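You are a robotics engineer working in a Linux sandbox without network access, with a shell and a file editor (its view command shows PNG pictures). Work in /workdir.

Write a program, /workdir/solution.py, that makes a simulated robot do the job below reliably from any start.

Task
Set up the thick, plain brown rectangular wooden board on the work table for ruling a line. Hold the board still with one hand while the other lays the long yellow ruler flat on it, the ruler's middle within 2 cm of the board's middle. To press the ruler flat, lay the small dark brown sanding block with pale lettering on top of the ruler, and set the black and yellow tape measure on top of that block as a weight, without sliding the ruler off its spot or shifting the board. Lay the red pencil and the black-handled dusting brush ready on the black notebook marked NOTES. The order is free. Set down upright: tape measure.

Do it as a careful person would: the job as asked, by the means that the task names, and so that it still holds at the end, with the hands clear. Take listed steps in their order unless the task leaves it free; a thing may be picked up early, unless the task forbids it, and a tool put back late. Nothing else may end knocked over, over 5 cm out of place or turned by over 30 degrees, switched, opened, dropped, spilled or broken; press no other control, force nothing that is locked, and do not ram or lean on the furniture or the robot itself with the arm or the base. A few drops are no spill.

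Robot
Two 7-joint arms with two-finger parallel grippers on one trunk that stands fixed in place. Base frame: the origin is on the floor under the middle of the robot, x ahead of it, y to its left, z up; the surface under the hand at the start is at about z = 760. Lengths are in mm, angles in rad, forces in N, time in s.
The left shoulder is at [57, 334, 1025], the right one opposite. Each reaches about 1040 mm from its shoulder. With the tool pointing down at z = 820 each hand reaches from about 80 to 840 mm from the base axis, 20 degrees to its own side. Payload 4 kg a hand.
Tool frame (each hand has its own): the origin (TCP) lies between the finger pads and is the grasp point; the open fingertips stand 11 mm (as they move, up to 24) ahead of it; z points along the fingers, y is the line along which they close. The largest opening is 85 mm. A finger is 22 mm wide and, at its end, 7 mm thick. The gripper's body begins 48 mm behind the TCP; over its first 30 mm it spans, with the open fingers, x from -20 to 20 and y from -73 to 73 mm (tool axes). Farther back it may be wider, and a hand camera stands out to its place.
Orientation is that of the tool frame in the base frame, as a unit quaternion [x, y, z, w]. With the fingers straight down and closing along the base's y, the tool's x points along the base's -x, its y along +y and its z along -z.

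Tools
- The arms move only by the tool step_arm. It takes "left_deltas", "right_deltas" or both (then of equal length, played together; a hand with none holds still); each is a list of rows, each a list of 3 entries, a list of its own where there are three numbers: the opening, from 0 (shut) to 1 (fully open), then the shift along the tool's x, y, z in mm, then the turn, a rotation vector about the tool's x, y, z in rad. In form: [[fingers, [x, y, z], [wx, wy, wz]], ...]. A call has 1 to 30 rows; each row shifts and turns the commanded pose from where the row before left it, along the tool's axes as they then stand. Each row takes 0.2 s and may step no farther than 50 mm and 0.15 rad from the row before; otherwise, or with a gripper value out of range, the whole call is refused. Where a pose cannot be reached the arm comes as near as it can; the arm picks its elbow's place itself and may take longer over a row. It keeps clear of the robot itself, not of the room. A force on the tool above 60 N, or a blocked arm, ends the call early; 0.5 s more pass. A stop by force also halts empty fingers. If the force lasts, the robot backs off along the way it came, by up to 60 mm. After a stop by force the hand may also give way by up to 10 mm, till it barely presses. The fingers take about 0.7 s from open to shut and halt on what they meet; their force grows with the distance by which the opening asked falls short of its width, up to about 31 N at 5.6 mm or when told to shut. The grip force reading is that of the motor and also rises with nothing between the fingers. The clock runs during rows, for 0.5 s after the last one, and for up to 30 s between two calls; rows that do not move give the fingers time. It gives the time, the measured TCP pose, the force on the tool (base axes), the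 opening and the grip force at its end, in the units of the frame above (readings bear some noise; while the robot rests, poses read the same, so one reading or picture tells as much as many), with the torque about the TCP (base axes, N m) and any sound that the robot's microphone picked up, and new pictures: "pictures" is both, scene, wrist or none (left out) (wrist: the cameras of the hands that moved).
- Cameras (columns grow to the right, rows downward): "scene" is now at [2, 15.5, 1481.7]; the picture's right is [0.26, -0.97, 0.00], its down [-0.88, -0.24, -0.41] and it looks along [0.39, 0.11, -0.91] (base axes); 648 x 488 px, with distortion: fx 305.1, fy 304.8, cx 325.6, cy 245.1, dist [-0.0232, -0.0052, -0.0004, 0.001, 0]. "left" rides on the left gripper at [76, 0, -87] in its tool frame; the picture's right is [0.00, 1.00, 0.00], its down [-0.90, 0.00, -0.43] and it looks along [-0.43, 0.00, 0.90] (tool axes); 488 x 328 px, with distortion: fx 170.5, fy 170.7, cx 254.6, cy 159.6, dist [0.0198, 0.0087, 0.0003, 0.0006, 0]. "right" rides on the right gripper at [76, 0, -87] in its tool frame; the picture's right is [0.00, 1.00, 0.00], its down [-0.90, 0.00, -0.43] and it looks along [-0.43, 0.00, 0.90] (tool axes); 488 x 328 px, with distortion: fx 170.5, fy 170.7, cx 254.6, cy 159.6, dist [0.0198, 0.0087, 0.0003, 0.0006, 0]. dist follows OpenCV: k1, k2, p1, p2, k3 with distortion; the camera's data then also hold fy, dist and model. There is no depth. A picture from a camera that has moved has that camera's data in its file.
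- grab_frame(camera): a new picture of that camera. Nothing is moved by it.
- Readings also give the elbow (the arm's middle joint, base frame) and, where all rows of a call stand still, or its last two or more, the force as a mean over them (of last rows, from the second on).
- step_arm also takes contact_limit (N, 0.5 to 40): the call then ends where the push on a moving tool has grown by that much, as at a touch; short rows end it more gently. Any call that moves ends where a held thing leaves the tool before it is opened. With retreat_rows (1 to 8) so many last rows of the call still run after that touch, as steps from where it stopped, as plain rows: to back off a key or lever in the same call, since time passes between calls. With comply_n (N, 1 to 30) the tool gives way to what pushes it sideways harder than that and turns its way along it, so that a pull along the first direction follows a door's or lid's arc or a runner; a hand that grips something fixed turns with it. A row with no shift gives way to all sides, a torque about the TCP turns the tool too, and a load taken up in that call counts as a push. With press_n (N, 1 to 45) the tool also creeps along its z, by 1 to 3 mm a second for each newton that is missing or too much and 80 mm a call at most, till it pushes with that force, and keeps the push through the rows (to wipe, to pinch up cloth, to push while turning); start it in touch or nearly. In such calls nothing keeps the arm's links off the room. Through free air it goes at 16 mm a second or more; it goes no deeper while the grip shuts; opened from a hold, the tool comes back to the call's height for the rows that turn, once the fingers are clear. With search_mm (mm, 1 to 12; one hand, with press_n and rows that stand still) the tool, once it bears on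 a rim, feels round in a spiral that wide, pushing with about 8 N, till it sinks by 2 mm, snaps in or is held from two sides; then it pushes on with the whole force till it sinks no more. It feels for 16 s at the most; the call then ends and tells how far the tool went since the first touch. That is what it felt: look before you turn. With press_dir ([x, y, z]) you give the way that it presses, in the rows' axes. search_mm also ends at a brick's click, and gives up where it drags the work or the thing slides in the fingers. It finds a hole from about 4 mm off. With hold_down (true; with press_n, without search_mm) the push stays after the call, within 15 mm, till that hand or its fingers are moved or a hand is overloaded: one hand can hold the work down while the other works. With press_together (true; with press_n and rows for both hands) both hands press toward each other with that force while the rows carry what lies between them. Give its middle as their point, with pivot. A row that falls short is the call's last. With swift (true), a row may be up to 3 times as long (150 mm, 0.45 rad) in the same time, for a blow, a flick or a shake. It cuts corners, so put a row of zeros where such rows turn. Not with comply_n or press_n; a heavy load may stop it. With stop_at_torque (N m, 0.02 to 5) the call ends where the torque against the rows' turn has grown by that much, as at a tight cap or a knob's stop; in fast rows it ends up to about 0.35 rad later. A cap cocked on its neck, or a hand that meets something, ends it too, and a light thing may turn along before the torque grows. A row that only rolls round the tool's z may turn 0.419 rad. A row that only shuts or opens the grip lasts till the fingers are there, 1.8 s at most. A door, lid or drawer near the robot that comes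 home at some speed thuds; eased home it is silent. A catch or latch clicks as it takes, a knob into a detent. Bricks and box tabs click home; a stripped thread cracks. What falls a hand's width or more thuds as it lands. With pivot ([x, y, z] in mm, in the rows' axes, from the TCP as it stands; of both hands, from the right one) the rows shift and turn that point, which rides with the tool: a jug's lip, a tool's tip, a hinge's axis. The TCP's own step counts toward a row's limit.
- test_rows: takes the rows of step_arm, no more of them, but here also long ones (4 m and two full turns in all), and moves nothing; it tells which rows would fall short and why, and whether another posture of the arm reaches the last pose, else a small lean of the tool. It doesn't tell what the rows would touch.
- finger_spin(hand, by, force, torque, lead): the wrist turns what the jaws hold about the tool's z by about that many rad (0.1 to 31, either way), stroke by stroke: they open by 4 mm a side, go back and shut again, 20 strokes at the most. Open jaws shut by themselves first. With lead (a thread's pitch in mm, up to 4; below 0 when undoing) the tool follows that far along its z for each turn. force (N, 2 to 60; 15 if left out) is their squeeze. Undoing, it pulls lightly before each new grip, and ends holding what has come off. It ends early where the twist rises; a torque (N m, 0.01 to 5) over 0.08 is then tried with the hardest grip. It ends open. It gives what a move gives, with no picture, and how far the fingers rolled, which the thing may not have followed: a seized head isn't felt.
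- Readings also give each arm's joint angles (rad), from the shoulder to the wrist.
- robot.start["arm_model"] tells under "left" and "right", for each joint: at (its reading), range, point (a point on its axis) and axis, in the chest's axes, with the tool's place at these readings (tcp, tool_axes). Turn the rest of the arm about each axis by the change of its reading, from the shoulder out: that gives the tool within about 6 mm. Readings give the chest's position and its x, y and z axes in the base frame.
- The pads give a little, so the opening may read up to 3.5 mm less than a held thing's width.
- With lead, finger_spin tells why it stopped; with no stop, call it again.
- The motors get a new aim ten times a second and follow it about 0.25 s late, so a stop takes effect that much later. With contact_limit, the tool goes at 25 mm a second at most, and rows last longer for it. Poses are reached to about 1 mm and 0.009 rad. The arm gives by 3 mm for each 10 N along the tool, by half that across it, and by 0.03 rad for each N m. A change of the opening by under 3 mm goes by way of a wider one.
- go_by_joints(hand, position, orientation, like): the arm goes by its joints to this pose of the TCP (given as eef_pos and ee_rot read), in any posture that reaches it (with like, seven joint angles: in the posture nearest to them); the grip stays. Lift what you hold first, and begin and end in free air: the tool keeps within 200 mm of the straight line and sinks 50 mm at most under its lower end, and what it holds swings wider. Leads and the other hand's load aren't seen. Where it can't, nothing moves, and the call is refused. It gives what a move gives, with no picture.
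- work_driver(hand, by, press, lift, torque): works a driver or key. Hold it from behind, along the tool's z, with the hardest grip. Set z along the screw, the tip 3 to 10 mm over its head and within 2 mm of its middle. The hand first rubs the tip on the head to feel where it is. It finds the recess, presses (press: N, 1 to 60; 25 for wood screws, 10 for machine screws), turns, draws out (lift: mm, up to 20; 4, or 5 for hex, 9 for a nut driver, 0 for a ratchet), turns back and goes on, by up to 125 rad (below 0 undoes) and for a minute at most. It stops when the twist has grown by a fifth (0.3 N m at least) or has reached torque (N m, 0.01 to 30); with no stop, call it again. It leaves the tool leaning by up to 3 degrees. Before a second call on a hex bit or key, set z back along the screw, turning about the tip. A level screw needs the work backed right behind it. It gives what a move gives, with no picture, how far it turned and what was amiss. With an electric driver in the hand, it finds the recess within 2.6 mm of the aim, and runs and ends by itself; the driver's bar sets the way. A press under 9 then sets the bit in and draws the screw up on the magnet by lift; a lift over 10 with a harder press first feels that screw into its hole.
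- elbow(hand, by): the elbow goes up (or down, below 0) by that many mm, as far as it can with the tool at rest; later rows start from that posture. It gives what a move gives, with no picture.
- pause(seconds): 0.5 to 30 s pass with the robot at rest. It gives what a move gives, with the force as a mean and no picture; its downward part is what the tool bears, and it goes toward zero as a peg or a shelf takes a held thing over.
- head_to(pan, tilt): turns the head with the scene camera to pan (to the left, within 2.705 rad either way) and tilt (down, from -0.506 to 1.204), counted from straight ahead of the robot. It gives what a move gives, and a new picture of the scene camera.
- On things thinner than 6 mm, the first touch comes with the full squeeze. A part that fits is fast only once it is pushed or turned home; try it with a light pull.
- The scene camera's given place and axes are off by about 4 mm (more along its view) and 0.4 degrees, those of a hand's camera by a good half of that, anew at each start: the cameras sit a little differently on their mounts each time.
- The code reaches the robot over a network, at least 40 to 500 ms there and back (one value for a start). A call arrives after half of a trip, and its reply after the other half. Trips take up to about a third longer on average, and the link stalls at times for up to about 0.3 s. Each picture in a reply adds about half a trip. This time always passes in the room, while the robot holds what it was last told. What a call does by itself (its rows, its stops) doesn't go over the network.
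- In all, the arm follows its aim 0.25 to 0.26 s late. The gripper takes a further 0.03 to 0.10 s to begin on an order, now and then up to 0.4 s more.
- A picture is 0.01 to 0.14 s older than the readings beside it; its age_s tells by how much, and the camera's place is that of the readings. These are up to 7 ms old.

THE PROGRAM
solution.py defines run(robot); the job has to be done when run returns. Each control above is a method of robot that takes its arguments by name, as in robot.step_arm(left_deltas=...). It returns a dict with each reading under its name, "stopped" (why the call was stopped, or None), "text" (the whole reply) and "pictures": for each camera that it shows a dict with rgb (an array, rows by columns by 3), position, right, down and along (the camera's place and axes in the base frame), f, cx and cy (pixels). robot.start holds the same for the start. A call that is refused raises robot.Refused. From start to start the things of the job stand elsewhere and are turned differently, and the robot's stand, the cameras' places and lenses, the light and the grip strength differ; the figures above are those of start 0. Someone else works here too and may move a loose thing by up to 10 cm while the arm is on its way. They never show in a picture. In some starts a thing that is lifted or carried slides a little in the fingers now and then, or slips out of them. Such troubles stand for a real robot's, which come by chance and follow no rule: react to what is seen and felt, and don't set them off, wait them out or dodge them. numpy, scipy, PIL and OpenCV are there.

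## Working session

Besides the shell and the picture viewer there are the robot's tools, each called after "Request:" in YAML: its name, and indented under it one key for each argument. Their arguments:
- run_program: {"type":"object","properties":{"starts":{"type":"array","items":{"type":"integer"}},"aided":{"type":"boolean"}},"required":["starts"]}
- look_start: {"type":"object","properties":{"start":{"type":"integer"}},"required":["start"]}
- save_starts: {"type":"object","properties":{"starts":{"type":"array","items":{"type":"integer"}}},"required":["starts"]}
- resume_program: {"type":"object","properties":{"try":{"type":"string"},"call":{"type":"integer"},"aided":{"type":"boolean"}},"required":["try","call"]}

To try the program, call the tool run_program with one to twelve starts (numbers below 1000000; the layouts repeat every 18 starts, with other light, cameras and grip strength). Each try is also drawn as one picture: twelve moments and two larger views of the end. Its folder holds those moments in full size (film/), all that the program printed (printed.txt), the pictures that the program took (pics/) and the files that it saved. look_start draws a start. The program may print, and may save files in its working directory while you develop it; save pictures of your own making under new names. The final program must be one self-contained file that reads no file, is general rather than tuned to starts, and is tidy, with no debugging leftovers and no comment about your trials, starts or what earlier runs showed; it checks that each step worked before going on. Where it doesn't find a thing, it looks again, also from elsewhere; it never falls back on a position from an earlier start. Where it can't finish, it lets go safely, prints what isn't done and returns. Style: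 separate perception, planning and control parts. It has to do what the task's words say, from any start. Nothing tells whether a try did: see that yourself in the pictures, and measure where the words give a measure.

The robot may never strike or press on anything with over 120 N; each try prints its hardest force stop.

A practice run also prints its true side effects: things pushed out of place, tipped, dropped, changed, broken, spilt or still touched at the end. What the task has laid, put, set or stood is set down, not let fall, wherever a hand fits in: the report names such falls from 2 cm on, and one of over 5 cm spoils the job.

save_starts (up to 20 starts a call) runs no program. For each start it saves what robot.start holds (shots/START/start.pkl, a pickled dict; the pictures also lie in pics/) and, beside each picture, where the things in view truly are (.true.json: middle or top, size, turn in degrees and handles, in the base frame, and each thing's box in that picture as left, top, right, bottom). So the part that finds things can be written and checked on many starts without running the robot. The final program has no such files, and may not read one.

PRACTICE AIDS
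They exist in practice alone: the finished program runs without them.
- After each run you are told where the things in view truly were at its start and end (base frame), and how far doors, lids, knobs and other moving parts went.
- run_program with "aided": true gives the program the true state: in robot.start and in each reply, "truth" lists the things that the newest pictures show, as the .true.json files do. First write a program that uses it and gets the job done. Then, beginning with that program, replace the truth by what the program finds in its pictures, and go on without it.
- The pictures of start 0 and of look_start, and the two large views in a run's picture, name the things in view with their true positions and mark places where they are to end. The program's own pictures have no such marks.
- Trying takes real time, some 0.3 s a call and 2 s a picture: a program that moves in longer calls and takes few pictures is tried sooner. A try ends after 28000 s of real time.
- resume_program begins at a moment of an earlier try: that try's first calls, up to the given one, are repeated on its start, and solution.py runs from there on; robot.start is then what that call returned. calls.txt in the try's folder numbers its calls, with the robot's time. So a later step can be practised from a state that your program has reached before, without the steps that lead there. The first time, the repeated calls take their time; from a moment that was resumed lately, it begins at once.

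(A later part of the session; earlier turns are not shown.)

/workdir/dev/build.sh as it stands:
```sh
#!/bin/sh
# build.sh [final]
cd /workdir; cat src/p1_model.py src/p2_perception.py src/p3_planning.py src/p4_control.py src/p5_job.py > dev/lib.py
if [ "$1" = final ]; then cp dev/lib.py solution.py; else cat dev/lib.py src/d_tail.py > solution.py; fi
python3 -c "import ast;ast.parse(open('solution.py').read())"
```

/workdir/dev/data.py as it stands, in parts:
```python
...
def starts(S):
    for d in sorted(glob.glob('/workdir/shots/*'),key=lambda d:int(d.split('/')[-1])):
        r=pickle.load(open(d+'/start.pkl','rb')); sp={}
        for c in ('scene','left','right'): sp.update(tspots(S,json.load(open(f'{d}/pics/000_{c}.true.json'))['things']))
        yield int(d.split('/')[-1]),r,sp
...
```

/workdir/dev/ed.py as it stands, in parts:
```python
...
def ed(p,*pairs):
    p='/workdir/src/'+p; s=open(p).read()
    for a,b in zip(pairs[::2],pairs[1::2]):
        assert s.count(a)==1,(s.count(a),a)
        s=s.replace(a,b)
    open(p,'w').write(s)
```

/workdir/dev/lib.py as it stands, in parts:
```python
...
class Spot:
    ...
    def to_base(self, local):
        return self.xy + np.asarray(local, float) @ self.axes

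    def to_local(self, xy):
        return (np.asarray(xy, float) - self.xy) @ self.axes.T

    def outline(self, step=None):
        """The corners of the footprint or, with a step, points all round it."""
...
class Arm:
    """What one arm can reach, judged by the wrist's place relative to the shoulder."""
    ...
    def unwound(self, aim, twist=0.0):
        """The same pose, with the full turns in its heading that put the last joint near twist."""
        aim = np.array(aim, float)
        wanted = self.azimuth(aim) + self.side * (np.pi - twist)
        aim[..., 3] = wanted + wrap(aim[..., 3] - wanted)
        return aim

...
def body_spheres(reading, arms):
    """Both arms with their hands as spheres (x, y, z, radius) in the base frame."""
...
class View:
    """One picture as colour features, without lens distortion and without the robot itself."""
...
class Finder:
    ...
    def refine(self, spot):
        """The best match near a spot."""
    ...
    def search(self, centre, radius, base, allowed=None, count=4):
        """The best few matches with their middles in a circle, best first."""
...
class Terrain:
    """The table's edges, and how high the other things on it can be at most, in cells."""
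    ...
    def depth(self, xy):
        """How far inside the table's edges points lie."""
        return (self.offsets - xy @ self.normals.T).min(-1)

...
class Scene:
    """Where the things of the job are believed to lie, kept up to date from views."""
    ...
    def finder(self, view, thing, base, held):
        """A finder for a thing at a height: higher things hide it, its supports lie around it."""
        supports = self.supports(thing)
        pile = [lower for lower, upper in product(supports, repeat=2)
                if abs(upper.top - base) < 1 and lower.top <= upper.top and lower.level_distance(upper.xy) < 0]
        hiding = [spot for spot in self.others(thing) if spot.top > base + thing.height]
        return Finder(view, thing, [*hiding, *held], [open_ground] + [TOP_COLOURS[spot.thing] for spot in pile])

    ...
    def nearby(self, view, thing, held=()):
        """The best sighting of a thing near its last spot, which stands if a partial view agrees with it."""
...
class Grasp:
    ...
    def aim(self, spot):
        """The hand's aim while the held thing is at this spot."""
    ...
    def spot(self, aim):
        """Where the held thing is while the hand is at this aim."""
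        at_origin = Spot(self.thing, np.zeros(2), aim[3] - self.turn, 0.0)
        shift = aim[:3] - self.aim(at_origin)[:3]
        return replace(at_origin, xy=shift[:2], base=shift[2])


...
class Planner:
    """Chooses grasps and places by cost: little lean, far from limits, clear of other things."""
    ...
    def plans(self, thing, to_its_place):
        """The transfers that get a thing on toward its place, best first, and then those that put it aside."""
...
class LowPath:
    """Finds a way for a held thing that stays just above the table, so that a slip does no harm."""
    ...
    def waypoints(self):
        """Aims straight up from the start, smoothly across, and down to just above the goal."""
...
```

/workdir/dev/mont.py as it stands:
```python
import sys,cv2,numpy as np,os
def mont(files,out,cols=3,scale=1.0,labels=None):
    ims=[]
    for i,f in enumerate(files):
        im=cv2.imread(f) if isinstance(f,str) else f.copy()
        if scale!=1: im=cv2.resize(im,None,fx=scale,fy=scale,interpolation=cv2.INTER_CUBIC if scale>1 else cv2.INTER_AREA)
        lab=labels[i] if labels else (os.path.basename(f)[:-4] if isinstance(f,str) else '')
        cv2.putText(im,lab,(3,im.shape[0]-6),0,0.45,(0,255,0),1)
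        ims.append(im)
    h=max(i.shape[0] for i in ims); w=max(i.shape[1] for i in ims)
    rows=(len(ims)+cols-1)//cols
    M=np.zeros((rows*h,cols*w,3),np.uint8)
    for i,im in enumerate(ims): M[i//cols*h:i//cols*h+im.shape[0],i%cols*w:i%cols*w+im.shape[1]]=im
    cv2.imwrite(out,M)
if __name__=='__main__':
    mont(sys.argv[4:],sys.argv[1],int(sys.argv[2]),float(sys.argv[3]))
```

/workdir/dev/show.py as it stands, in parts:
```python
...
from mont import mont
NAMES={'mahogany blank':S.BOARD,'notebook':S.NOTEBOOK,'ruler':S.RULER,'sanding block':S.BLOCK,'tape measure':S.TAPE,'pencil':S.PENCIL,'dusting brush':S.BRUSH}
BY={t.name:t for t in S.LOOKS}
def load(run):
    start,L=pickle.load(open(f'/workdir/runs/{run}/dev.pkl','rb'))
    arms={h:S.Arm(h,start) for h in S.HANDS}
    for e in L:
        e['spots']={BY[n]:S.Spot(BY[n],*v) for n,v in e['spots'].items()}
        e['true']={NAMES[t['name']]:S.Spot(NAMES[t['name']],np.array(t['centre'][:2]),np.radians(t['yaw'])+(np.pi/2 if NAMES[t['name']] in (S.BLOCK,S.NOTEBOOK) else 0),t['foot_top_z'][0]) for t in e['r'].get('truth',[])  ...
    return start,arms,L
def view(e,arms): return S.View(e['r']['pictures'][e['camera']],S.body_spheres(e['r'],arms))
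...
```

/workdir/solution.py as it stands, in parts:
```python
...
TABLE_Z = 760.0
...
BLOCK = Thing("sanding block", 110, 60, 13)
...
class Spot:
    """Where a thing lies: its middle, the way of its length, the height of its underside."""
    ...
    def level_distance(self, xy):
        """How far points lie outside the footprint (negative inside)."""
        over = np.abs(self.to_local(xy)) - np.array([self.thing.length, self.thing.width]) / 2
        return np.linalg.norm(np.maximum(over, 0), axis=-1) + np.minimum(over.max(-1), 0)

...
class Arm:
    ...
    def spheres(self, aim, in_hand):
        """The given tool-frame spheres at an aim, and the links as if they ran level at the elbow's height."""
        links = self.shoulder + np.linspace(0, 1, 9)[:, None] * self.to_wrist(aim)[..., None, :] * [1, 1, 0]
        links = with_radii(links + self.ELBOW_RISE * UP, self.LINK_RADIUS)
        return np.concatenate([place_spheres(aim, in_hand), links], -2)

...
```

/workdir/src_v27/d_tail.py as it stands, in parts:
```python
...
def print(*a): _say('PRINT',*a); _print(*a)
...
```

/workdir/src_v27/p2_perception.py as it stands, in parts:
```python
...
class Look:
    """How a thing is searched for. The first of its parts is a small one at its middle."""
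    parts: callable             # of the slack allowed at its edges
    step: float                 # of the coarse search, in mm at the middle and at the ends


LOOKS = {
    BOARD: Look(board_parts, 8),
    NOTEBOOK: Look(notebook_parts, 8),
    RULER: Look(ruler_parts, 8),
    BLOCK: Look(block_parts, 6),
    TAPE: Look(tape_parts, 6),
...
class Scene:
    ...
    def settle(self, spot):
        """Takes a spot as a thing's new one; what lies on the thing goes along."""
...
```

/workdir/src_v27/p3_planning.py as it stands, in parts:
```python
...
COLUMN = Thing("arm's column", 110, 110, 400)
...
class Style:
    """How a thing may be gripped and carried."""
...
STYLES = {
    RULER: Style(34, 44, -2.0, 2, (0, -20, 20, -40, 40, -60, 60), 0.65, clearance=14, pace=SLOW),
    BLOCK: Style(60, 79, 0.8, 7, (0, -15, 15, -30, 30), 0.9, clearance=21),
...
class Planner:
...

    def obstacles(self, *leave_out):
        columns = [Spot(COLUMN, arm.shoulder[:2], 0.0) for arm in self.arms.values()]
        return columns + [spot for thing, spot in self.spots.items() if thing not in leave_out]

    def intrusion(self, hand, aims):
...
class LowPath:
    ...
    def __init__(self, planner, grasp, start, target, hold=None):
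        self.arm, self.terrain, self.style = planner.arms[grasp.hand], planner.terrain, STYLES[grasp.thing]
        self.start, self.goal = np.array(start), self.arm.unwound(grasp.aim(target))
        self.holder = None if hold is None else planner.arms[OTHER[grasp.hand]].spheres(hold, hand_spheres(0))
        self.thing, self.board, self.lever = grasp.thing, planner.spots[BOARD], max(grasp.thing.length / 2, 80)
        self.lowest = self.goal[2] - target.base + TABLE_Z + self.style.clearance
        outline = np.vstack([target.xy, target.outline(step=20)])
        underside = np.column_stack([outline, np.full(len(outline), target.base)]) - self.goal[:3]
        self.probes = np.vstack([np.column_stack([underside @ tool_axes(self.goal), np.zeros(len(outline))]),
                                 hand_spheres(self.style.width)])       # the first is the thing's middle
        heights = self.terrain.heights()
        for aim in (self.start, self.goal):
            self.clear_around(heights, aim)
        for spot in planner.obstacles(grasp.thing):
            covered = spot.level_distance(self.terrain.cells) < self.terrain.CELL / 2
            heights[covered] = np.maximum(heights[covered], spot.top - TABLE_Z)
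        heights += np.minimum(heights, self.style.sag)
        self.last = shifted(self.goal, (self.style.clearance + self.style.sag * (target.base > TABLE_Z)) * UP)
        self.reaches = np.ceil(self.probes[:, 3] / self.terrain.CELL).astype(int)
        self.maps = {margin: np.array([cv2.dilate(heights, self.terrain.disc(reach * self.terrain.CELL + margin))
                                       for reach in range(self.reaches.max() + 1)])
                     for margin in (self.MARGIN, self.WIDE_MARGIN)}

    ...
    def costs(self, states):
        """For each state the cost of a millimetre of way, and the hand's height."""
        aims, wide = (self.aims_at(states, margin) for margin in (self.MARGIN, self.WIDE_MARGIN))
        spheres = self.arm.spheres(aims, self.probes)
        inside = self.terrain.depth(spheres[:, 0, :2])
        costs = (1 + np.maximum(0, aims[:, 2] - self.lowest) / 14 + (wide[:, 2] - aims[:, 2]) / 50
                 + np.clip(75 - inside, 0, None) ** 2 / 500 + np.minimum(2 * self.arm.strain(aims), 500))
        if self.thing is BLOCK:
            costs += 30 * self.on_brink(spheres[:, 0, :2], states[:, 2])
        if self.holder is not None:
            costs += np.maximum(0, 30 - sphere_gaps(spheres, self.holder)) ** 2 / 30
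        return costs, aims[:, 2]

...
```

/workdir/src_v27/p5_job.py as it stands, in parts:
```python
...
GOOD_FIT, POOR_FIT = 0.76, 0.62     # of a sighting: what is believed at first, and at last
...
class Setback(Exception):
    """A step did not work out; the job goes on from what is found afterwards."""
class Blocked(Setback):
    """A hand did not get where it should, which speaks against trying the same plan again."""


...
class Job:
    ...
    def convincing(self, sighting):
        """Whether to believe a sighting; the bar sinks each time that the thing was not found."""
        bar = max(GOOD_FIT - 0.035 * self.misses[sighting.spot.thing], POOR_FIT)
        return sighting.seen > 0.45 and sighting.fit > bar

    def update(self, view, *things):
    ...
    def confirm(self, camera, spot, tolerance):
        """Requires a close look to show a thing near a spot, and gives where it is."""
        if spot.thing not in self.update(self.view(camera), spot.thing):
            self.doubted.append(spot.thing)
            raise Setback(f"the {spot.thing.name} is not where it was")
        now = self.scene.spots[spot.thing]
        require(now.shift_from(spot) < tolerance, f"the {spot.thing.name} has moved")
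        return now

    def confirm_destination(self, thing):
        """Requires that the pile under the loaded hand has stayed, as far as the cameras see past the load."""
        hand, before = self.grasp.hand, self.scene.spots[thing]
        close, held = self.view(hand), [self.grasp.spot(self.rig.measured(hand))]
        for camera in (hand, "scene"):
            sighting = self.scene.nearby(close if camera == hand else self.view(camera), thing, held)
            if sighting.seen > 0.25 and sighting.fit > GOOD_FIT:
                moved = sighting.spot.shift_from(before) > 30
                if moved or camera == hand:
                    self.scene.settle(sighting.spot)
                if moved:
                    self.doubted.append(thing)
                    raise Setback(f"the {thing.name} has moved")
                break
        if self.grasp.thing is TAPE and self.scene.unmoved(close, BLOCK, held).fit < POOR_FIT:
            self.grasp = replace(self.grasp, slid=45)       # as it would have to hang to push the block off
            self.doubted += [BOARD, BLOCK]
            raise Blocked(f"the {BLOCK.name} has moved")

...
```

View /tmp/m1.png

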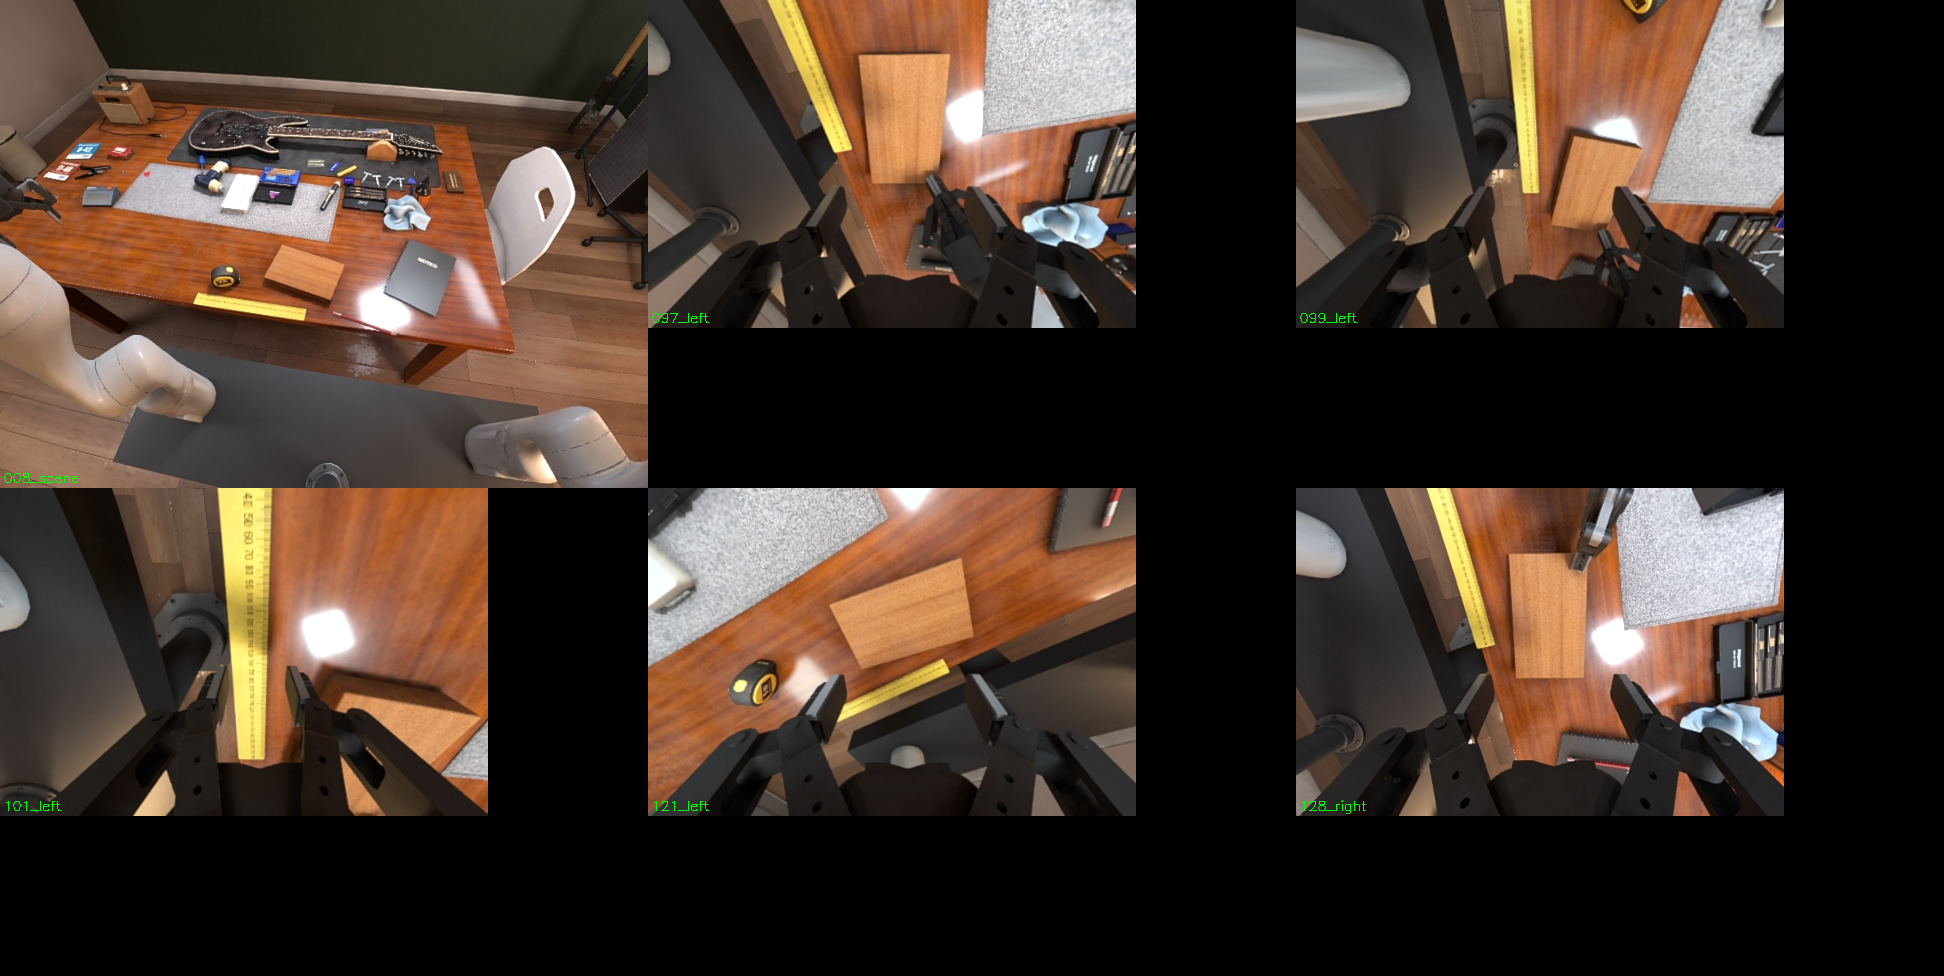

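```bash
cd /workdir; for b in $(ls runs | cut -c1-3 | uniq | tail -24); do n=$(ls -d runs/${b}_* | wc -l); echo "$b n=$n close-ruler $(cat runs/${b}_*/printed.txt | grep -c 'close on the ruler') close-pencil $(cat runs/${b}_*/printed.txt | grep -c 'close on the pencil') close-other $(cat runs/${b}_*/printed.txt | grep 'close on the' | grep -vc 'ruler\|pencil') met $(cat runs/${b}_*/printed.txt | grep -c 'fingers met') slips-ruler $(cat runs/${b}_*/printed.txt | grep -c 'ruler slipped') notwhere $(cat runs/${b}_*/printed.txt | grep -c 'not where')"; done; grep -l 'close on the ruler' runs/0[34]*/printed.txt; grep -h -B8 'did not close on the \(ruler\|pencil\)' runs/0[34]*/log.txt | grep 'touch\|near\|fingers' | tail -60
```

```text
024 n=1 close-ruler 0 close-pencil 0 close-other 0 met 1 slips-ruler 0 notwhere 0
025 n=1 close-ruler 0 close-pencil 0 close-other 0 met 1 slips-ruler 0 notwhere 0
026 n=9 close-ruler 0 close-pencil 0 close-other 0 met 3 slips-ruler 5 notwhere 24
027 n=1 close-ruler 0 close-pencil 0 close-other 8 met 0 slips-ruler 1 notwhere 3
028 n=1 close-ruler 0 close-pencil 0 close-other 0 met 0 slips-ruler 1 notwhere 1
029 n=1 close-ruler 0 close-pencil 0 close-other 0 met 0 slips-ruler 0 notwhere 1
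030 n=1 close-ruler 0 close-pencil 0 close-other 0 met 0 slips-ruler 0 notwhere 0
031 n=1 close-ruler 0 close-pencil 0 close-other 0 met 0 slips-ruler 4 notwhere 1
032 n=10 close-ruler 0 close-pencil 0 close-other 0 met 0 slips-ruler 2 notwhere 8
033 n=10 close-ruler 0 close-pencil 0 close-other 0 met 4 slips-ruler 5 notwhere 0
034 n=4 close-ruler 0 close-pencil 0 close-other 1 met 1 slips-ruler 1 notwhere 0
035 n=1 close-ruler 0 close-pencil 0 close-other 0 met 0 slips-ruler 0 notwhere 0
036 n=10 close-ruler 1 close-pencil 0 close-other 0 met 0 slips-ruler 2 notwhere 1
037 n=1 close-ruler 0 close-pencil 0 close-other 0 met 0 slips-ruler 0 notwhere 0
038 n=8 close-ruler 0 close-pencil 0 close-other 0 met 1 slips-ruler 2 notwhere 1
039 n=6 close-ruler 0 close-pencil 0 close-other 0 met 7 slips-ruler 5 notwhere 0
040 n=4 close-ruler 1 close-pencil 0 close-other 0 met 0 slips-ruler 1 notwhere 1
041 n=1 close-ruler 0 close-pencil 0 close-other 0 met 0 slips-ruler 0 notwhere 0
042 n=1 close-ruler 0 close-pencil 0 close-other 0 met 0 slips-ruler 0 notwhere 0
043 n=10 close-ruler 1 close-pencil 0 close-other 0 met 0 slips-ruler 5 notwhere 0
044 n=1 close-ruler 0 close-pencil 0 close-other 0 met 0 slips-ruler 0 notwhere 0
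045 n=1 close-ruler 0 close-pencil 0 close-other 0 met 0 slips-ruler 0 notwhere 0
046 n=10 close-ruler 0 close-pencil 0 close-other 0 met 0 slips-ruler 0 notwhere 0
047 n=9 close-ruler 2 close-pencil 1 close-other 0 met 2 slips-ruler 11 notwhere 18
runs/036_start1017/printed.txt
runs/040_start311/printed.txt
runs/043_start1022/printed.txt
runs/047_start1035/printed.txt
runs/047_start1038/printed.txt
[  82.6 #28]   near board [339. 166.] 8 z760 sc 0.90 seen 0.92 fit 0.95 ERR [-3.9 -6. ] -0 dz 0 tilt 0
[  86.9 #30]   near ruler [239. 439.] 90 z760 sc 0.78 seen 0.87 fit 0.85 ERR [-2.2 -7.3] -0 dz 0 tilt 0
[  89.8 #32]   near ruler [239. 439.] 90 z760 sc 0.76 seen 0.70 fit 0.95 ERR [-2.2 -7.3] -0 dz 0 tilt 0
[  94.5 #34] touch left 2.6 [-0.64 -0.4  -0.   -0.   -0.  ]
[  96.9 #36] fingers left 0 -> 0.0 20.8
[  98.6 #37] fingers left 44 -> 43.8 0.0
[  98.6 #37] PRINT Setback: the fingers did not close on the ruler.
```

```bash
cd /workdir; cat dev/ev_ruler.py; cat /tmp/cmp.py; ls runs/*/dev.pkl | wc -l; nproc
```

```text
"""ev_ruler.py file: every recorded look at the ruler, replayed with that file's perception."""
import sys,glob,re,os,types,pickle; sys.path[:0]=['/workdir/dev']
os.environ['OMP_NUM_THREADS']='1'
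S=types.ModuleType('lib'); sys.modules['lib']=S; exec(compile(open(sys.argv[1]).read(),'x','exec'),S.__dict__)
from show import *
cv2.setNumThreads(1); out={}
for f in sorted(glob.glob('/workdir/runs/*/dev.pkl'))[::-1]:
    run=f.split('/')[-2]
    if run<'019': continue
    try: start,arms,L=load(run)
    except Exception as ex: continue
    pic=None
    for line in open(f.replace('dev.pkl','log.txt')):
        m=re.search(r'\] pic (\d+) ',line)
        if m: pic=int(m.group(1)); continue
        if ']   near ruler' not in line or pic is None or pic>=len(L): continue
        e=L[pic]
        if S.RULER not in e['spots'] or S.RULER not in e['true']: continue
        v=view(e,arms); sc=S.Scene(); sc.spots=dict(e['spots']); t=e['true'][S.RULER]
        s=sc.nearby(v,S.RULER)
        out[run,pic]=dict(cam=e['camera'],riders=len(sc.riders(S.RULER)),err=np.abs(t.to_local(s.spot.xy)),dz=s.spot.base-t.base,seen=s.seen,fit=s.fit,before=np.linalg.norm(e['spots'][S.RULER].xy-t.xy))
pickle.dump(out,open(sys.argv[2],'wb'))
import pickle,numpy as np,sys,re
names=sys.argv[1:]
Ds={n:pickle.load(open(f'/tmp/r_{n}.pkl','rb')) for n in names}
close=set()
for run in {k[0] for k in Ds['old']}:
    L=open(f'/workdir/runs/{run}/log.txt').read().split('\n'); pics=[(i,int(m.group(1)),m.group(2)) for i,l in enumerate(L) if (m:=re.search(r'\] pic (\d+) (\w+)',l))]
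    for (i,p,c),(j,q,d) in zip(pics,pics[1:]):
        if j==i+2 and c==d and 'near ruler' in L[i+1] and c!='scene': close.add((run,q))
for name,sel in (('first look',lambda k,d:d['cam']!='scene' and not d['riders'] and k not in close),('closer',lambda k,d:k in close),('pile',lambda k,d:d['cam']!='scene' and d['riders']),('scene',lambda k,d:d['cam']=='scene')):
    for n,D in Ds.items():
        X=[d for k,d in D.items() if sel(k,d)]; ok=[d for d in X if name=='closer' or d['seen']>0.45 and d['fit']>0.76]; E=np.array([d['err'] for d in ok])
        print(f'{name:10s} {n:4s}',len(X),'believed',len(ok),'along',np.percentile(E[:,0],[50,95,100]).round(1),'over 12:',(E[:,0]>12).sum(),'across',np.percentile(E[:,1],[50,95,100]).round(1),'fit',np.percentile([d['fit'] for d in X],[0,5]).round(2))
for k,d in Ds['old'].items():
    f=lambda d:f"{d['err'][0]:.0f} seen {d['seen']:.2f} fit {d['fit']:.2f}"
    if any(D[k]['err'][0]>12 or k not in close and (D[k]['seen']<=.45 or D[k]['fit']<=.76) for n,D in Ds.items() if n!='old'): print(*k,d['cam'],d['riders'],'closer'*(k in close),f"before {d['before']:.0f}:",' | '.join(f(D[k]) for D in Ds.values()))
91
2
```

```bash
cd /workdir; cat dev/show.py | head -30; cat > dev/ev_close.py <<'E'
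"""ev_close.py: the sideways error after the last look before a grip, as it is and with the best match's axis."""
import sys,glob,re,os,pickle; sys.path[:0]=['/workdir/dev']
os.environ['OMP_NUM_THREADS']='1'
from show import *
cv2.setNumThreads(1); out=[]
for f in sorted(glob.glob('/workdir/runs/*/dev.pkl'))[::-1]:
    run=f.split('/')[-2]
    if run<'019': continue
    try: start,arms,L=load(run)
    except Exception as ex: continue
    T=open(f.replace('dev.pkl','log.txt')).read().split('\n'); pics=[(i,int(m.group(1)),m.group(2)) for i,l in enumerate(T) if (m:=re.search(r'\] pic (\d+) (\w+)',l))]
    for (i,p,c),(j,q,d) in zip(pics,pics[1:]):
      for th in (S.RULER,S.PENCIL,S.BRUSH):
        if j==i+2 and c==d and 'near '+th.name[:5] in T[i+1] and 'near '+th.name[:5] in T[j+1] and c!='scene' and q<len(L):
            e=L[q]
            if th not in e['true']: continue
            v=view(e,arms); sc=S.Scene(); sc.spots=dict(e['spots']); t=e['true'][th]; old=sc.spots[th]
            s=sc.nearby(v,th); k=sc.finder(v,th,old.base,()).refine(old)
            a=S.replace(k.spot,xy=k.spot.to_base([k.spot.to_local(old.xy)[0],0]))
            out.append((run,q,th.name,s.spot is old,*(float(x.to_local(t.xy)[1]) for x in (old,s.spot,a)),s.seen,s.fit,k.fit))
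pickle.dump(out,open('/tmp/close.pkl','wb'))
for name in ('ruler','pencil','dusting brush'):
  for same in (True,False):
    E=np.abs([o[4:7] for o in out if o[2]==name and o[3]==same and abs(o[4])<12])
    if len(E): print(name,'kept' if same else 'new',len(E),'old/now/aligned',*[np.percentile(E[:,i],[50,90,100]).round(1) for i in range(3)])
E
time python3 dev/ev_close.py; grep -h -A1 'touch' runs/0[2-4]*/log.txt | grep -B1 'fingers .* 0 -> 3[0-9]' | grep touch | awk '{print $(NF>0?0:0)}' | sed 's/.*touch [a-z]* //' | awk '{print $1}' | sort -n | uniq -c | awk '{printf "%s:%s ",$2,$1}'
```

```text
"""show.py run pic [pic ...]: pictures of a run with believed (green) and true (red) outlines."""
import sys,pickle; sys.path[:0]=['/workdir/dev']
import lib as S, numpy as np, cv2
from mont import mont
NAMES={'mahogany blank':S.BOARD,'notebook':S.NOTEBOOK,'ruler':S.RULER,'sanding block':S.BLOCK,'tape measure':S.TAPE,'pencil':S.PENCIL,'dusting brush':S.BRUSH}
BY={t.name:t for t in S.LOOKS}
def load(run):
    start,L=pickle.load(open(f'/workdir/runs/{run}/dev.pkl','rb'))
    arms={h:S.Arm(h,start) for h in S.HANDS}
    for e in L:
        e['spots']={BY[n]:S.Spot(BY[n],*v) for n,v in e['spots'].items()}
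        e['true']={NAMES[t['name']]:S.Spot(NAMES[t['name']],np.array(t['centre'][:2]),np.radians(t['yaw'])+(np.pi/2 if NAMES[t['name']] in (S.BLOCK,S.NOTEBOOK) else 0),t['foot_top_z'][0]) for t in e['r'].get('truth',[]) if t['name'] in NAMES}
    return start,arms,L
def view(e,arms): return S.View(e['r']['pictures'][e['camera']],S.body_spheres(e['r'],arms))
def draw(e,arms,extra=(),K=2):
    v=view(e,arms); im=e['r']['pictures'][e['camera']]['rgb'][...,::-1].copy()
    im[np.isnan(v.features[...,0])]//=2
    im=cv2.resize(im,None,fx=K,fy=K)
    for spots,col in ((e['spots'].values(),(0,255,0)),(e['true'].values(),(0,0,255)),(extra,(255,255,0))):
        for s in spots:
            p=np.column_stack([s.outline(step=10),np.full(len(s.outline(step=10)),s.top)])
            if ((p-v.position)@v.matrix[2]).min()>5: cv2.polylines(im,[(v.project(p)*K).round().astype(np.int32)],True,col)
    return im
if __name__=='__main__':
    start,arms,L=load(sys.argv[1]); ims=[draw(L[int(i)],arms) for i in sys.argv[2:]]
    mont(ims,'/workdir/view/a.png',min(len(ims),2),1 if len(ims)==1 else 0.7)
ruler kept 100 old/now/aligned [1.5 4.  7.3] [1.5 4.  7.3] [1.2 3.1 6.3]
ruler new 3 old/now/aligned [2.6 7.7 9. ] [1.8 1.8 1.8] [1.8 1.8 1.9]
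pencil kept 20 old/now/aligned [1.5 2.4 3.1] [1.5 2.4 3.1] [1.1 2.4 4. ]
pencil new 38 old/now/aligned [1.5 3.7 8.1] [1.2 3.2 4.8] [1.2 3.1 4.8]
dusting brush kept 2 old/now/aligned [0.1 0.1 0.2] [0.1 0.1 0.2] [0.7 1.  1.1]
dusting brush new 51 old/now/aligned [1.9 4.3 5.8] [1.9 4.7 5.7] [1.9 4.7 5.7]
-0.3:2 -0.2:6 -0.1:11 -0.0:7 0.0:9 None:3 0.1:22 0.2:21 0.3:15 2.5:1 
real	2m44.849s
user	2m41.011s
sys	0m1.695s
```

```bash
cd /workdir; diff -rq src src_v27; cat > /tmp/e.py <<'E'
import sys; sys.path[:0]=['/workdir/dev']
from ed import ed
ed('src/p3_planning.py',
'RULER: Style(34, 44,','RULER: Style(34, 50,',
'''    def obstacles(self, *leave_out):
        columns = [Spot(COLUMN, arm.shoulder[:2], 0.0) for arm in self.arms.values()]
        return columns + [spot for thing, spot in self.spots.items() if thing not in leave_out]
''','''    def columns(self):
        return [Spot(COLUMN, arm.shoulder[:2], 0.0) for arm in self.arms.values()]

    def things(self, *leave_out):
        return [spot for thing, spot in self.spots.items() if thing not in leave_out]

    def obstacles(self, *leave_out):
        return self.columns() + self.things(*leave_out)
''',
'''        self.lowest = self.goal[2] - target.base + TABLE_Z + self.style.clearance
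''','''        self.columns = planner.columns()        # are passed by, never over
        self.lowest = self.goal[2] - target.base + TABLE_Z + self.style.clearance
''',
'for spot in planner.obstacles(grasp.thing):\n            covered','for spot in planner.things(grasp.thing):\n            covered',
'''        if self.thing is BLOCK:
            costs += 30''','''        own = spheres[:, :len(self.probes)]
        for column in self.columns:
            gaps = (column.level_distance(own[..., :2]) - own[..., 3]).min(1)
            costs += np.maximum(0, self.WIDE_MARGIN + 6 - gaps) ** 2 / 25
        if self.thing is BLOCK:
            costs += 30''')
ed('src/p2_perception.py',
'''    step: float                 # of the coarse search, in mm at the middle and at the ends
''','''    step: float                 # of the coarse search, in mm at the middle and at the ends
    least_seen: float = 0.45    # the share of its parts that has to be in view
''',
'RULER: Look(ruler_parts, 8),','RULER: Look(ruler_parts, 8, least_seen=0.33),')
ed('src/p5_job.py',
'''        bar = max(GOOD_FIT - 0.035 * self.misses[sighting.spot.thing], POOR_FIT)
        return sighting.seen > 0.45 and sighting.fit > bar
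''','''        thing = sighting.spot.thing
        bar = max(GOOD_FIT - 0.035 * self.misses[thing], POOR_FIT)
        return sighting.seen > LOOKS[thing].least_seen and sighting.fit > bar
''',
'raise Setback(f"the {spot.thing.name} is not where it was")','raise Blocked(f"the {spot.thing.name} is not where it was")',
'''            self.doubted.append(thing)
            raise Setback(f"the {thing.name} has moved")
        self.scene.settle(closer)''','''            self.doubted.append(thing)
            raise Blocked(f"the {thing.name} has moved")
        self.scene.settle(closer)''',
'"""A hand did not get where it should, which speaks against trying the same plan again."""','"""A hand did not get to, or see, what it should, which speaks against trying the same plan again."""')
E
python3 /tmp/e.py && dev/build.sh && python3 dev/ev_column.py solution.py
```

```text
Traceback (most recent call last):
  File "/tmp/e.py", line 3, in <module>
    ed('src/p3_planning.py',
    ~~^^^^^^^^^^^^^^^^^^^^^^
    'RULER: Style(34, 44,','RULER: Style(34, 50,',
    ^^^^^^^^^^^^^^^^^^^^^^^^^^^^^^^^^^^^^^^^^^^^^^
    ...<22 lines>...
            if self.thing is BLOCK:
            ^^^^^^^^^^^^^^^^^^^^^^^
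                costs += 30''')
                ^^^^^^^^^^^^^^^
  File "/workdir/dev/ed.py", line 3, in ed
    p='/workdir/src/'+p; s=open(p).read()
                           ~~~~^^^
FileNotFoundError: [Errno 2] No such file or directory: '/workdir/src/src/p3_planning.py'
```

```bash
cd /workdir; sed -i "s#ed('src/#ed('#" /tmp/e.py; python3 /tmp/e.py && dev/build.sh && time python3 dev/ev_column.py solution.py; diff -r src_v27 src | grep -c '^[<>]'
```

```text
[  59.8  330.  1024.8] [269. 179.]
32
Traceback (most recent call last):
  File "/workdir/dev/ev_column.py", line 15, in <module>
    P=S.Planner(arms,sp,T); t=next(P.plans(S.RULER,True)); g=t.grasp
                              ~~~~^^^^^^^^^^^^^^^^^^^^^^^
  File "x", line 1213, in plans
  File "x", line 1188, in clearings
  File "x", line 1181, in rehearse
  File "x", line 1941, in new
  File "x", line 1978, in <lambda>
AttributeError: 'NoneType' object has no attribute 'grasp'

real	0m3.040s
user	0m2.915s
sys	0m0.124s
```

```bash
cd /workdir; wc -l dev/lib.py src/p*.py; python3 dev/ev_column.py dev/lib.py
```

```text
  1926 dev/lib.py
   283 src/p1_model.py
   630 src/p2_perception.py
   456 src/p3_planning.py
   130 src/p4_control.py
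   427 src/p5_job.py
  3852 total
[  59.8  330.  1024.8] [269. 179.]
290 ruler left 0.48 0 top 74 gap first 19 least 19 n 40
280 ruler left 0.48 0 top 45 gap first 9 least 9 n 43
271 ruler left 0.48 0 top 74 gap first 0 least 0 n 44
260 ruler left 0.48 0 top 45 gap first -11 least -11 n 47
245 ruler left 0.48 0 top 74 gap first -26 least -26 n 51
```

```bash
cd /workdir; cat > dev/ev_tops.py <<'E'
"""ev_tops.py file: for each layout and thing, the plan's hand, the path's top and its least gap to a column."""
import sys,types,os; sys.path[:0]=['/workdir/dev']
os.environ['OMP_NUM_THREADS']='1'
import numpy as np
from data import starts
S=types.ModuleType('S'); sys.modules['S']=S; exec(compile(open(sys.argv[1]).read(),'x','exec'),S.__dict__)
for n,r,sp in starts(S):
    if n>=18: break
    arms={h:S.Arm(h,r) for h in S.HANDS}
    v=S.View(r['pictures']['scene'],S.body_spheres(r,arms)); T=S.Terrain(v,sp.values())
    T.doubtful&=(T.cells-sp[S.BOARD].xy)@-T.normals[T.offsets.argmin()]>200; T.solid[~T.doubtful&(T.depth(T.cells)>0)]=0
    line=f'{n:2d}'
    for th in S.GOES_ON:
        for _ in range(2):
            P=S.Planner(arms,sp,T); t=next(P.plans(th,True)); g=t.grasp
            w=S.LowPath(P,g,arms[g.hand].unwound(g.aim(sp[g.thing])),t.target,t.hold).waypoints()
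            col=[o for o in P.obstacles() if o.thing is S.COLUMN]
            gap=min(c.level_distance(g.spot(a).outline(step=10)).min() for c in col for a in w)
            line+=f" | {g.thing.name[:4]} {g.hand[0]} {t.cost:.1f} h{max(g.spot(a).base for a in w)-760:.0f} g{min(gap,99):.0f}"
            sp[g.thing]=t.target
            if g.thing is th: break
    print(line,flush=True)
E
(python3 dev/ev_tops.py final_v27.py > /tmp/tops_old.txt &  python3 dev/ev_tops.py dev/lib.py > /tmp/tops_new.txt; wait); cat /tmp/tops_new.txt; echo; diff /tmp/tops_old.txt /tmp/tops_new.txt | grep '^<'
```

```text
 0 | penc l 0.3 h30 g99 | dust l 0.2 h77 g99 | rule l 1.7 h51 g94 | sand r 0.6 h81 g99 | tape r 0.4 h93 g99
 1 | penc r 0.2 h30 g99 | dust l 0.5 h99 g99 | rule l 1.4 h46 g99 | sand r 1.1 h81 g99 | tape r 0.3 h93 g99
 2 | penc r 0.3 h47 g88 | dust l 0.4 h77 g99 | tape l 0.9 h13 g99 | rule l 1.0 h45 g99 | sand r 0.5 h58 g99 | tape l 0.2 h93 g99
 3 | penc r 0.2 h30 g99 | dust l 0.4 h100 g99 | tape l 2.7 h23 g67 | rule l 2.7 h45 g45 | sand r 0.3 h81 g99 | tape l 0.2 h93 g99
 4 | penc l 0.1 h30 g99 | dust l 0.4 h77 g99 | tape l 2.1 h13 g99 | rule l 2.4 h45 g36 | sand r 0.4 h81 g99 | tape l 0.3 h93 g99
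 5 | penc r 0.2 h30 g99 | dust l 0.5 h77 g99 | tape l 1.3 h13 g99 | rule l 2.0 h45 g45 | sand r 0.6 h81 g99 | tape l 0.3 h93 g99
 6 | penc r 0.2 h30 g99 | dust l 0.2 h77 g99 | tape l 3.0 h19 g99 | rule l 2.5 h45 g43 | sand r 0.4 h58 g99 | tape l 0.2 h93 g99
 7 | penc l 0.5 h30 g99 | dust l 0.2 h77 g99 | rule l 1.1 h45 g99 | sand r 0.5 h81 g99 | tape l 0.3 h93 g99
 8 | penc l 2.1 h30 g99 | dust l 5.9 h69 g99 | tape l 8.0 h73 g99 | rule l 1.9 h45 g99 | sand r 1.9 h58 g99 | tape l 0.1 h93 g99
 9 | penc r 1.1 h30 g99 | dust l 0.4 h77 g99 | tape l 1.5 h13 g99 | rule l 2.9 h46 g43 | sand r 0.4 h81 g99 | tape l 0.3 h93 g99
10 | penc l 0.2 h30 g99 | dust l 0.6 h99 g99 | rule l 2.6 h45 g99 | sand r 1.0 h81 g99 | tape l 0.3 h93 g99
11 | penc l 0.1 h30 g99 | dust l 0.3 h77 g99 | tape l 1.9 h13 g99 | rule l 3.4 h45 g99 | sand r 0.4 h81 g99 | tape l 0.4 h93 g99
12 | penc l 0.5 h30 g99 | dust l 0.3 h77 g99 | tape l 1.0 h13 g99 | rule l 2.2 h46 g99 | sand r 0.9 h81 g99 | tape l 0.3 h93 g99
13 | penc l 0.1 h30 g99 | dust l 0.6 h131 g99 | rule l 2.4 h45 g99 | sand r 0.9 h58 g99 | tape l 0.2 h93 g99
14 | penc l 0.3 h30 g99 | dust l 0.3 h77 g99 | tape l 0.8 h13 g99 | rule l 1.0 h45 g99 | sand r 0.8 h81 g99 | tape l 0.3 h93 g99
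15 | penc r 0.2 h30 g99 | dust l 0.3 h100 g99 | rule l 2.5 h48 g99 | sand r 0.9 h81 g99 | tape l 0.1 h93 g99
16 | penc r 2.0 h30 g99 | dust l 0.2 h77 g99 | tape l 1.0 h13 g99 | rule l 1.2 h45 g99 | sand r 0.8 h81 g99 | tape l 0.3 h93 g99
17 | penc r 0.1 h30 g99 | dust l 0.4 h77 g97 | tape l 2.2 h13 g99 | rule l 1.5 h46 g99 | sand r 0.4 h81 g99 | tape l 0.5 h93 g99

<  6 | penc r 0.2 h30 g99 | dust l 0.2 h77 g99 | tape l 3.0 h19 g99 | rule l 2.5 h45 g37 | sand r 0.4 h58 g99 | tape l 0.2 h93 g99
< 13 | penc l 0.1 h30 g99 | dust l 0.6 h131 g99 | rule l 2.3 h45 g99 | sand r 0.9 h58 g99 | tape l 0.2 h93 g99
```

```bash
cd /workdir; (OMP_NUM_THREADS=1 python3 dev/mock.py 1 0 3 4 5 > /tmp/mk1.txt 2>&1 & OMP_NUM_THREADS=1 python3 dev/mock.py 1 6 9 12 15 > /tmp/mk2.txt 2>&1; wait); cat /tmp/mk1.txt /tmp/mk2.txt | grep -v '^Done' | cut -c1-160
```

```text
   [moved pencil ]
Setback: the fingers did not close on the pencil.
   [fell dusting brush 13 ]
Setback: the dusting brush slipped out of the fingers.
   [fell ruler 25 ]
Setback: the ruler slipped out of the fingers.
   [fell ruler 15 ]
Setback: the ruler slipped out of the fingers.
   [fell sanding block 34 ]
Setback: the sanding block slipped out of the fingers.
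   [dragged sanding block ]
   [fell tape measure 13 ]
Setback: the tape measure slipped out of the fingers.
   [fell tape measure 40 ]
Setback: the tape measure slipped out of the fingers.
0 OK clock 337 cpu 18 least gap 34
   [fell pencil 16 ]
Setback: the pencil slipped out of the fingers.
Setback: the tape measure slipped out of the fingers.
   [fell ruler 15 ]
Setback: the ruler slipped out of the fingers.
   [fell ruler 14 ]
Setback: the ruler slipped out of the fingers.
   [fell sanding block 24 ]
Setback: the sanding block slipped out of the fingers.
Setback: the tape measure slipped out of the fingers.
3 OK clock 234 cpu 15 least gap 43
   [fell tape measure 12 ]
Setback: the tape measure slipped out of the fingers.
   [fell ruler 15 ]
Setback: the ruler slipped out of the fingers.
   [moved tape measure ]
   [fell sanding block 51 ]
Setback: the sanding block slipped out of the fingers.
   [dragged sanding block ]
Setback: the tape measure has moved.
   [fell tape measure 13 ]
Setback: the tape measure slipped out of the fingers.
   [fell tape measure 39 ]
Setback: the tape measure slipped out of the fingers.
   [fell tape measure 11 ]
Setback: the tape measure slipped out of the fingers.
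4 OK clock 289 cpu 16 least gap 46
Setback: the pencil slipped out of the fingers.
   [fell dusting brush 77 ]
Setback: the dusting brush slipped out of the fingers.
   [fell dusting brush 13 ]
Setback: the dusting brush slipped out of the fingers.
Setback: the tape measure slipped out of the fingers.
   [fell ruler 15 ]
Setback: the ruler slipped out of the fingers.
   [fell ruler 15 ]
Setback: the ruler slipped out of the fingers.
   [fell ruler 45 ]
Setback: the ruler slipped out of the fingers.
Setback: the fingers met the ruler.
Setback: the fingers met the ruler.
   [dragged ruler ]
   [moved board ]
Setback: the fingers did not meet the board.
Setback: the ruler slipped out of the fingers.
   [fell sanding block 81 ]
Setback: the sanding block slipped out of the fingers.
   [fell tape measure 50 ]
Setback: the tape measure slipped out of the fingers.
Setback: the tape measure slipped out of the fingers.
5 OK clock 451 cpu 33 least gap 47
   [fell pencil 30 ]
Setback: the pencil slipped out of the fingers.
   [moved tape measure ]
Setback: the tape measure has moved.
6 OK clock 206 cpu 13 least gap 47
   [moved pencil ]
Setback: the fingers did not close on the pencil.
Setback: the pencil slipped out of the fingers.
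   [fell dusting brush 13 ]
Setback: the dusting brush slipped out of the fingers.
   [fell dusting brush 17 ]
Setback: the dusting brush slipped out of the fingers.
   [moved tape measure ]
   [fell sanding block 49 ]
Setback: the sanding block slipped out of the fingers.
   [dragged sanding block ]
Setback: the tape measure has moved.
   [fell tape measure 57 ]
Setback: the tape measure slipped out of the fingers.
9 OK clock 280 cpu 16 least gap 39
   [fell pencil 17 ]
Setback: the pencil slipped out of the fingers.
Setback: the dusting brush slipped out of the fingers.
   [fell tape measure 11 ]
Setback: the tape measure slipped out of the fingers.
   [fell ruler 14 ]
Setback: the ruler slipped out of the fingers.
   [fell sanding block 66 ]
Setback: the sanding block slipped out of the fingers.
12 OK clock 200 cpu 13 least gap 38
   [fell pencil 17 ]
Setback: the pencil slipped out of the fingers.
   [fell ruler 15 ]
Setback: the ruler slipped out of the fingers.
   [moved tape measure ]
Setback: the tape measure has moved.
Setback: the tape measure slipped out of the fingers.
15 OK clock 201 cpu 9 least gap 68
```

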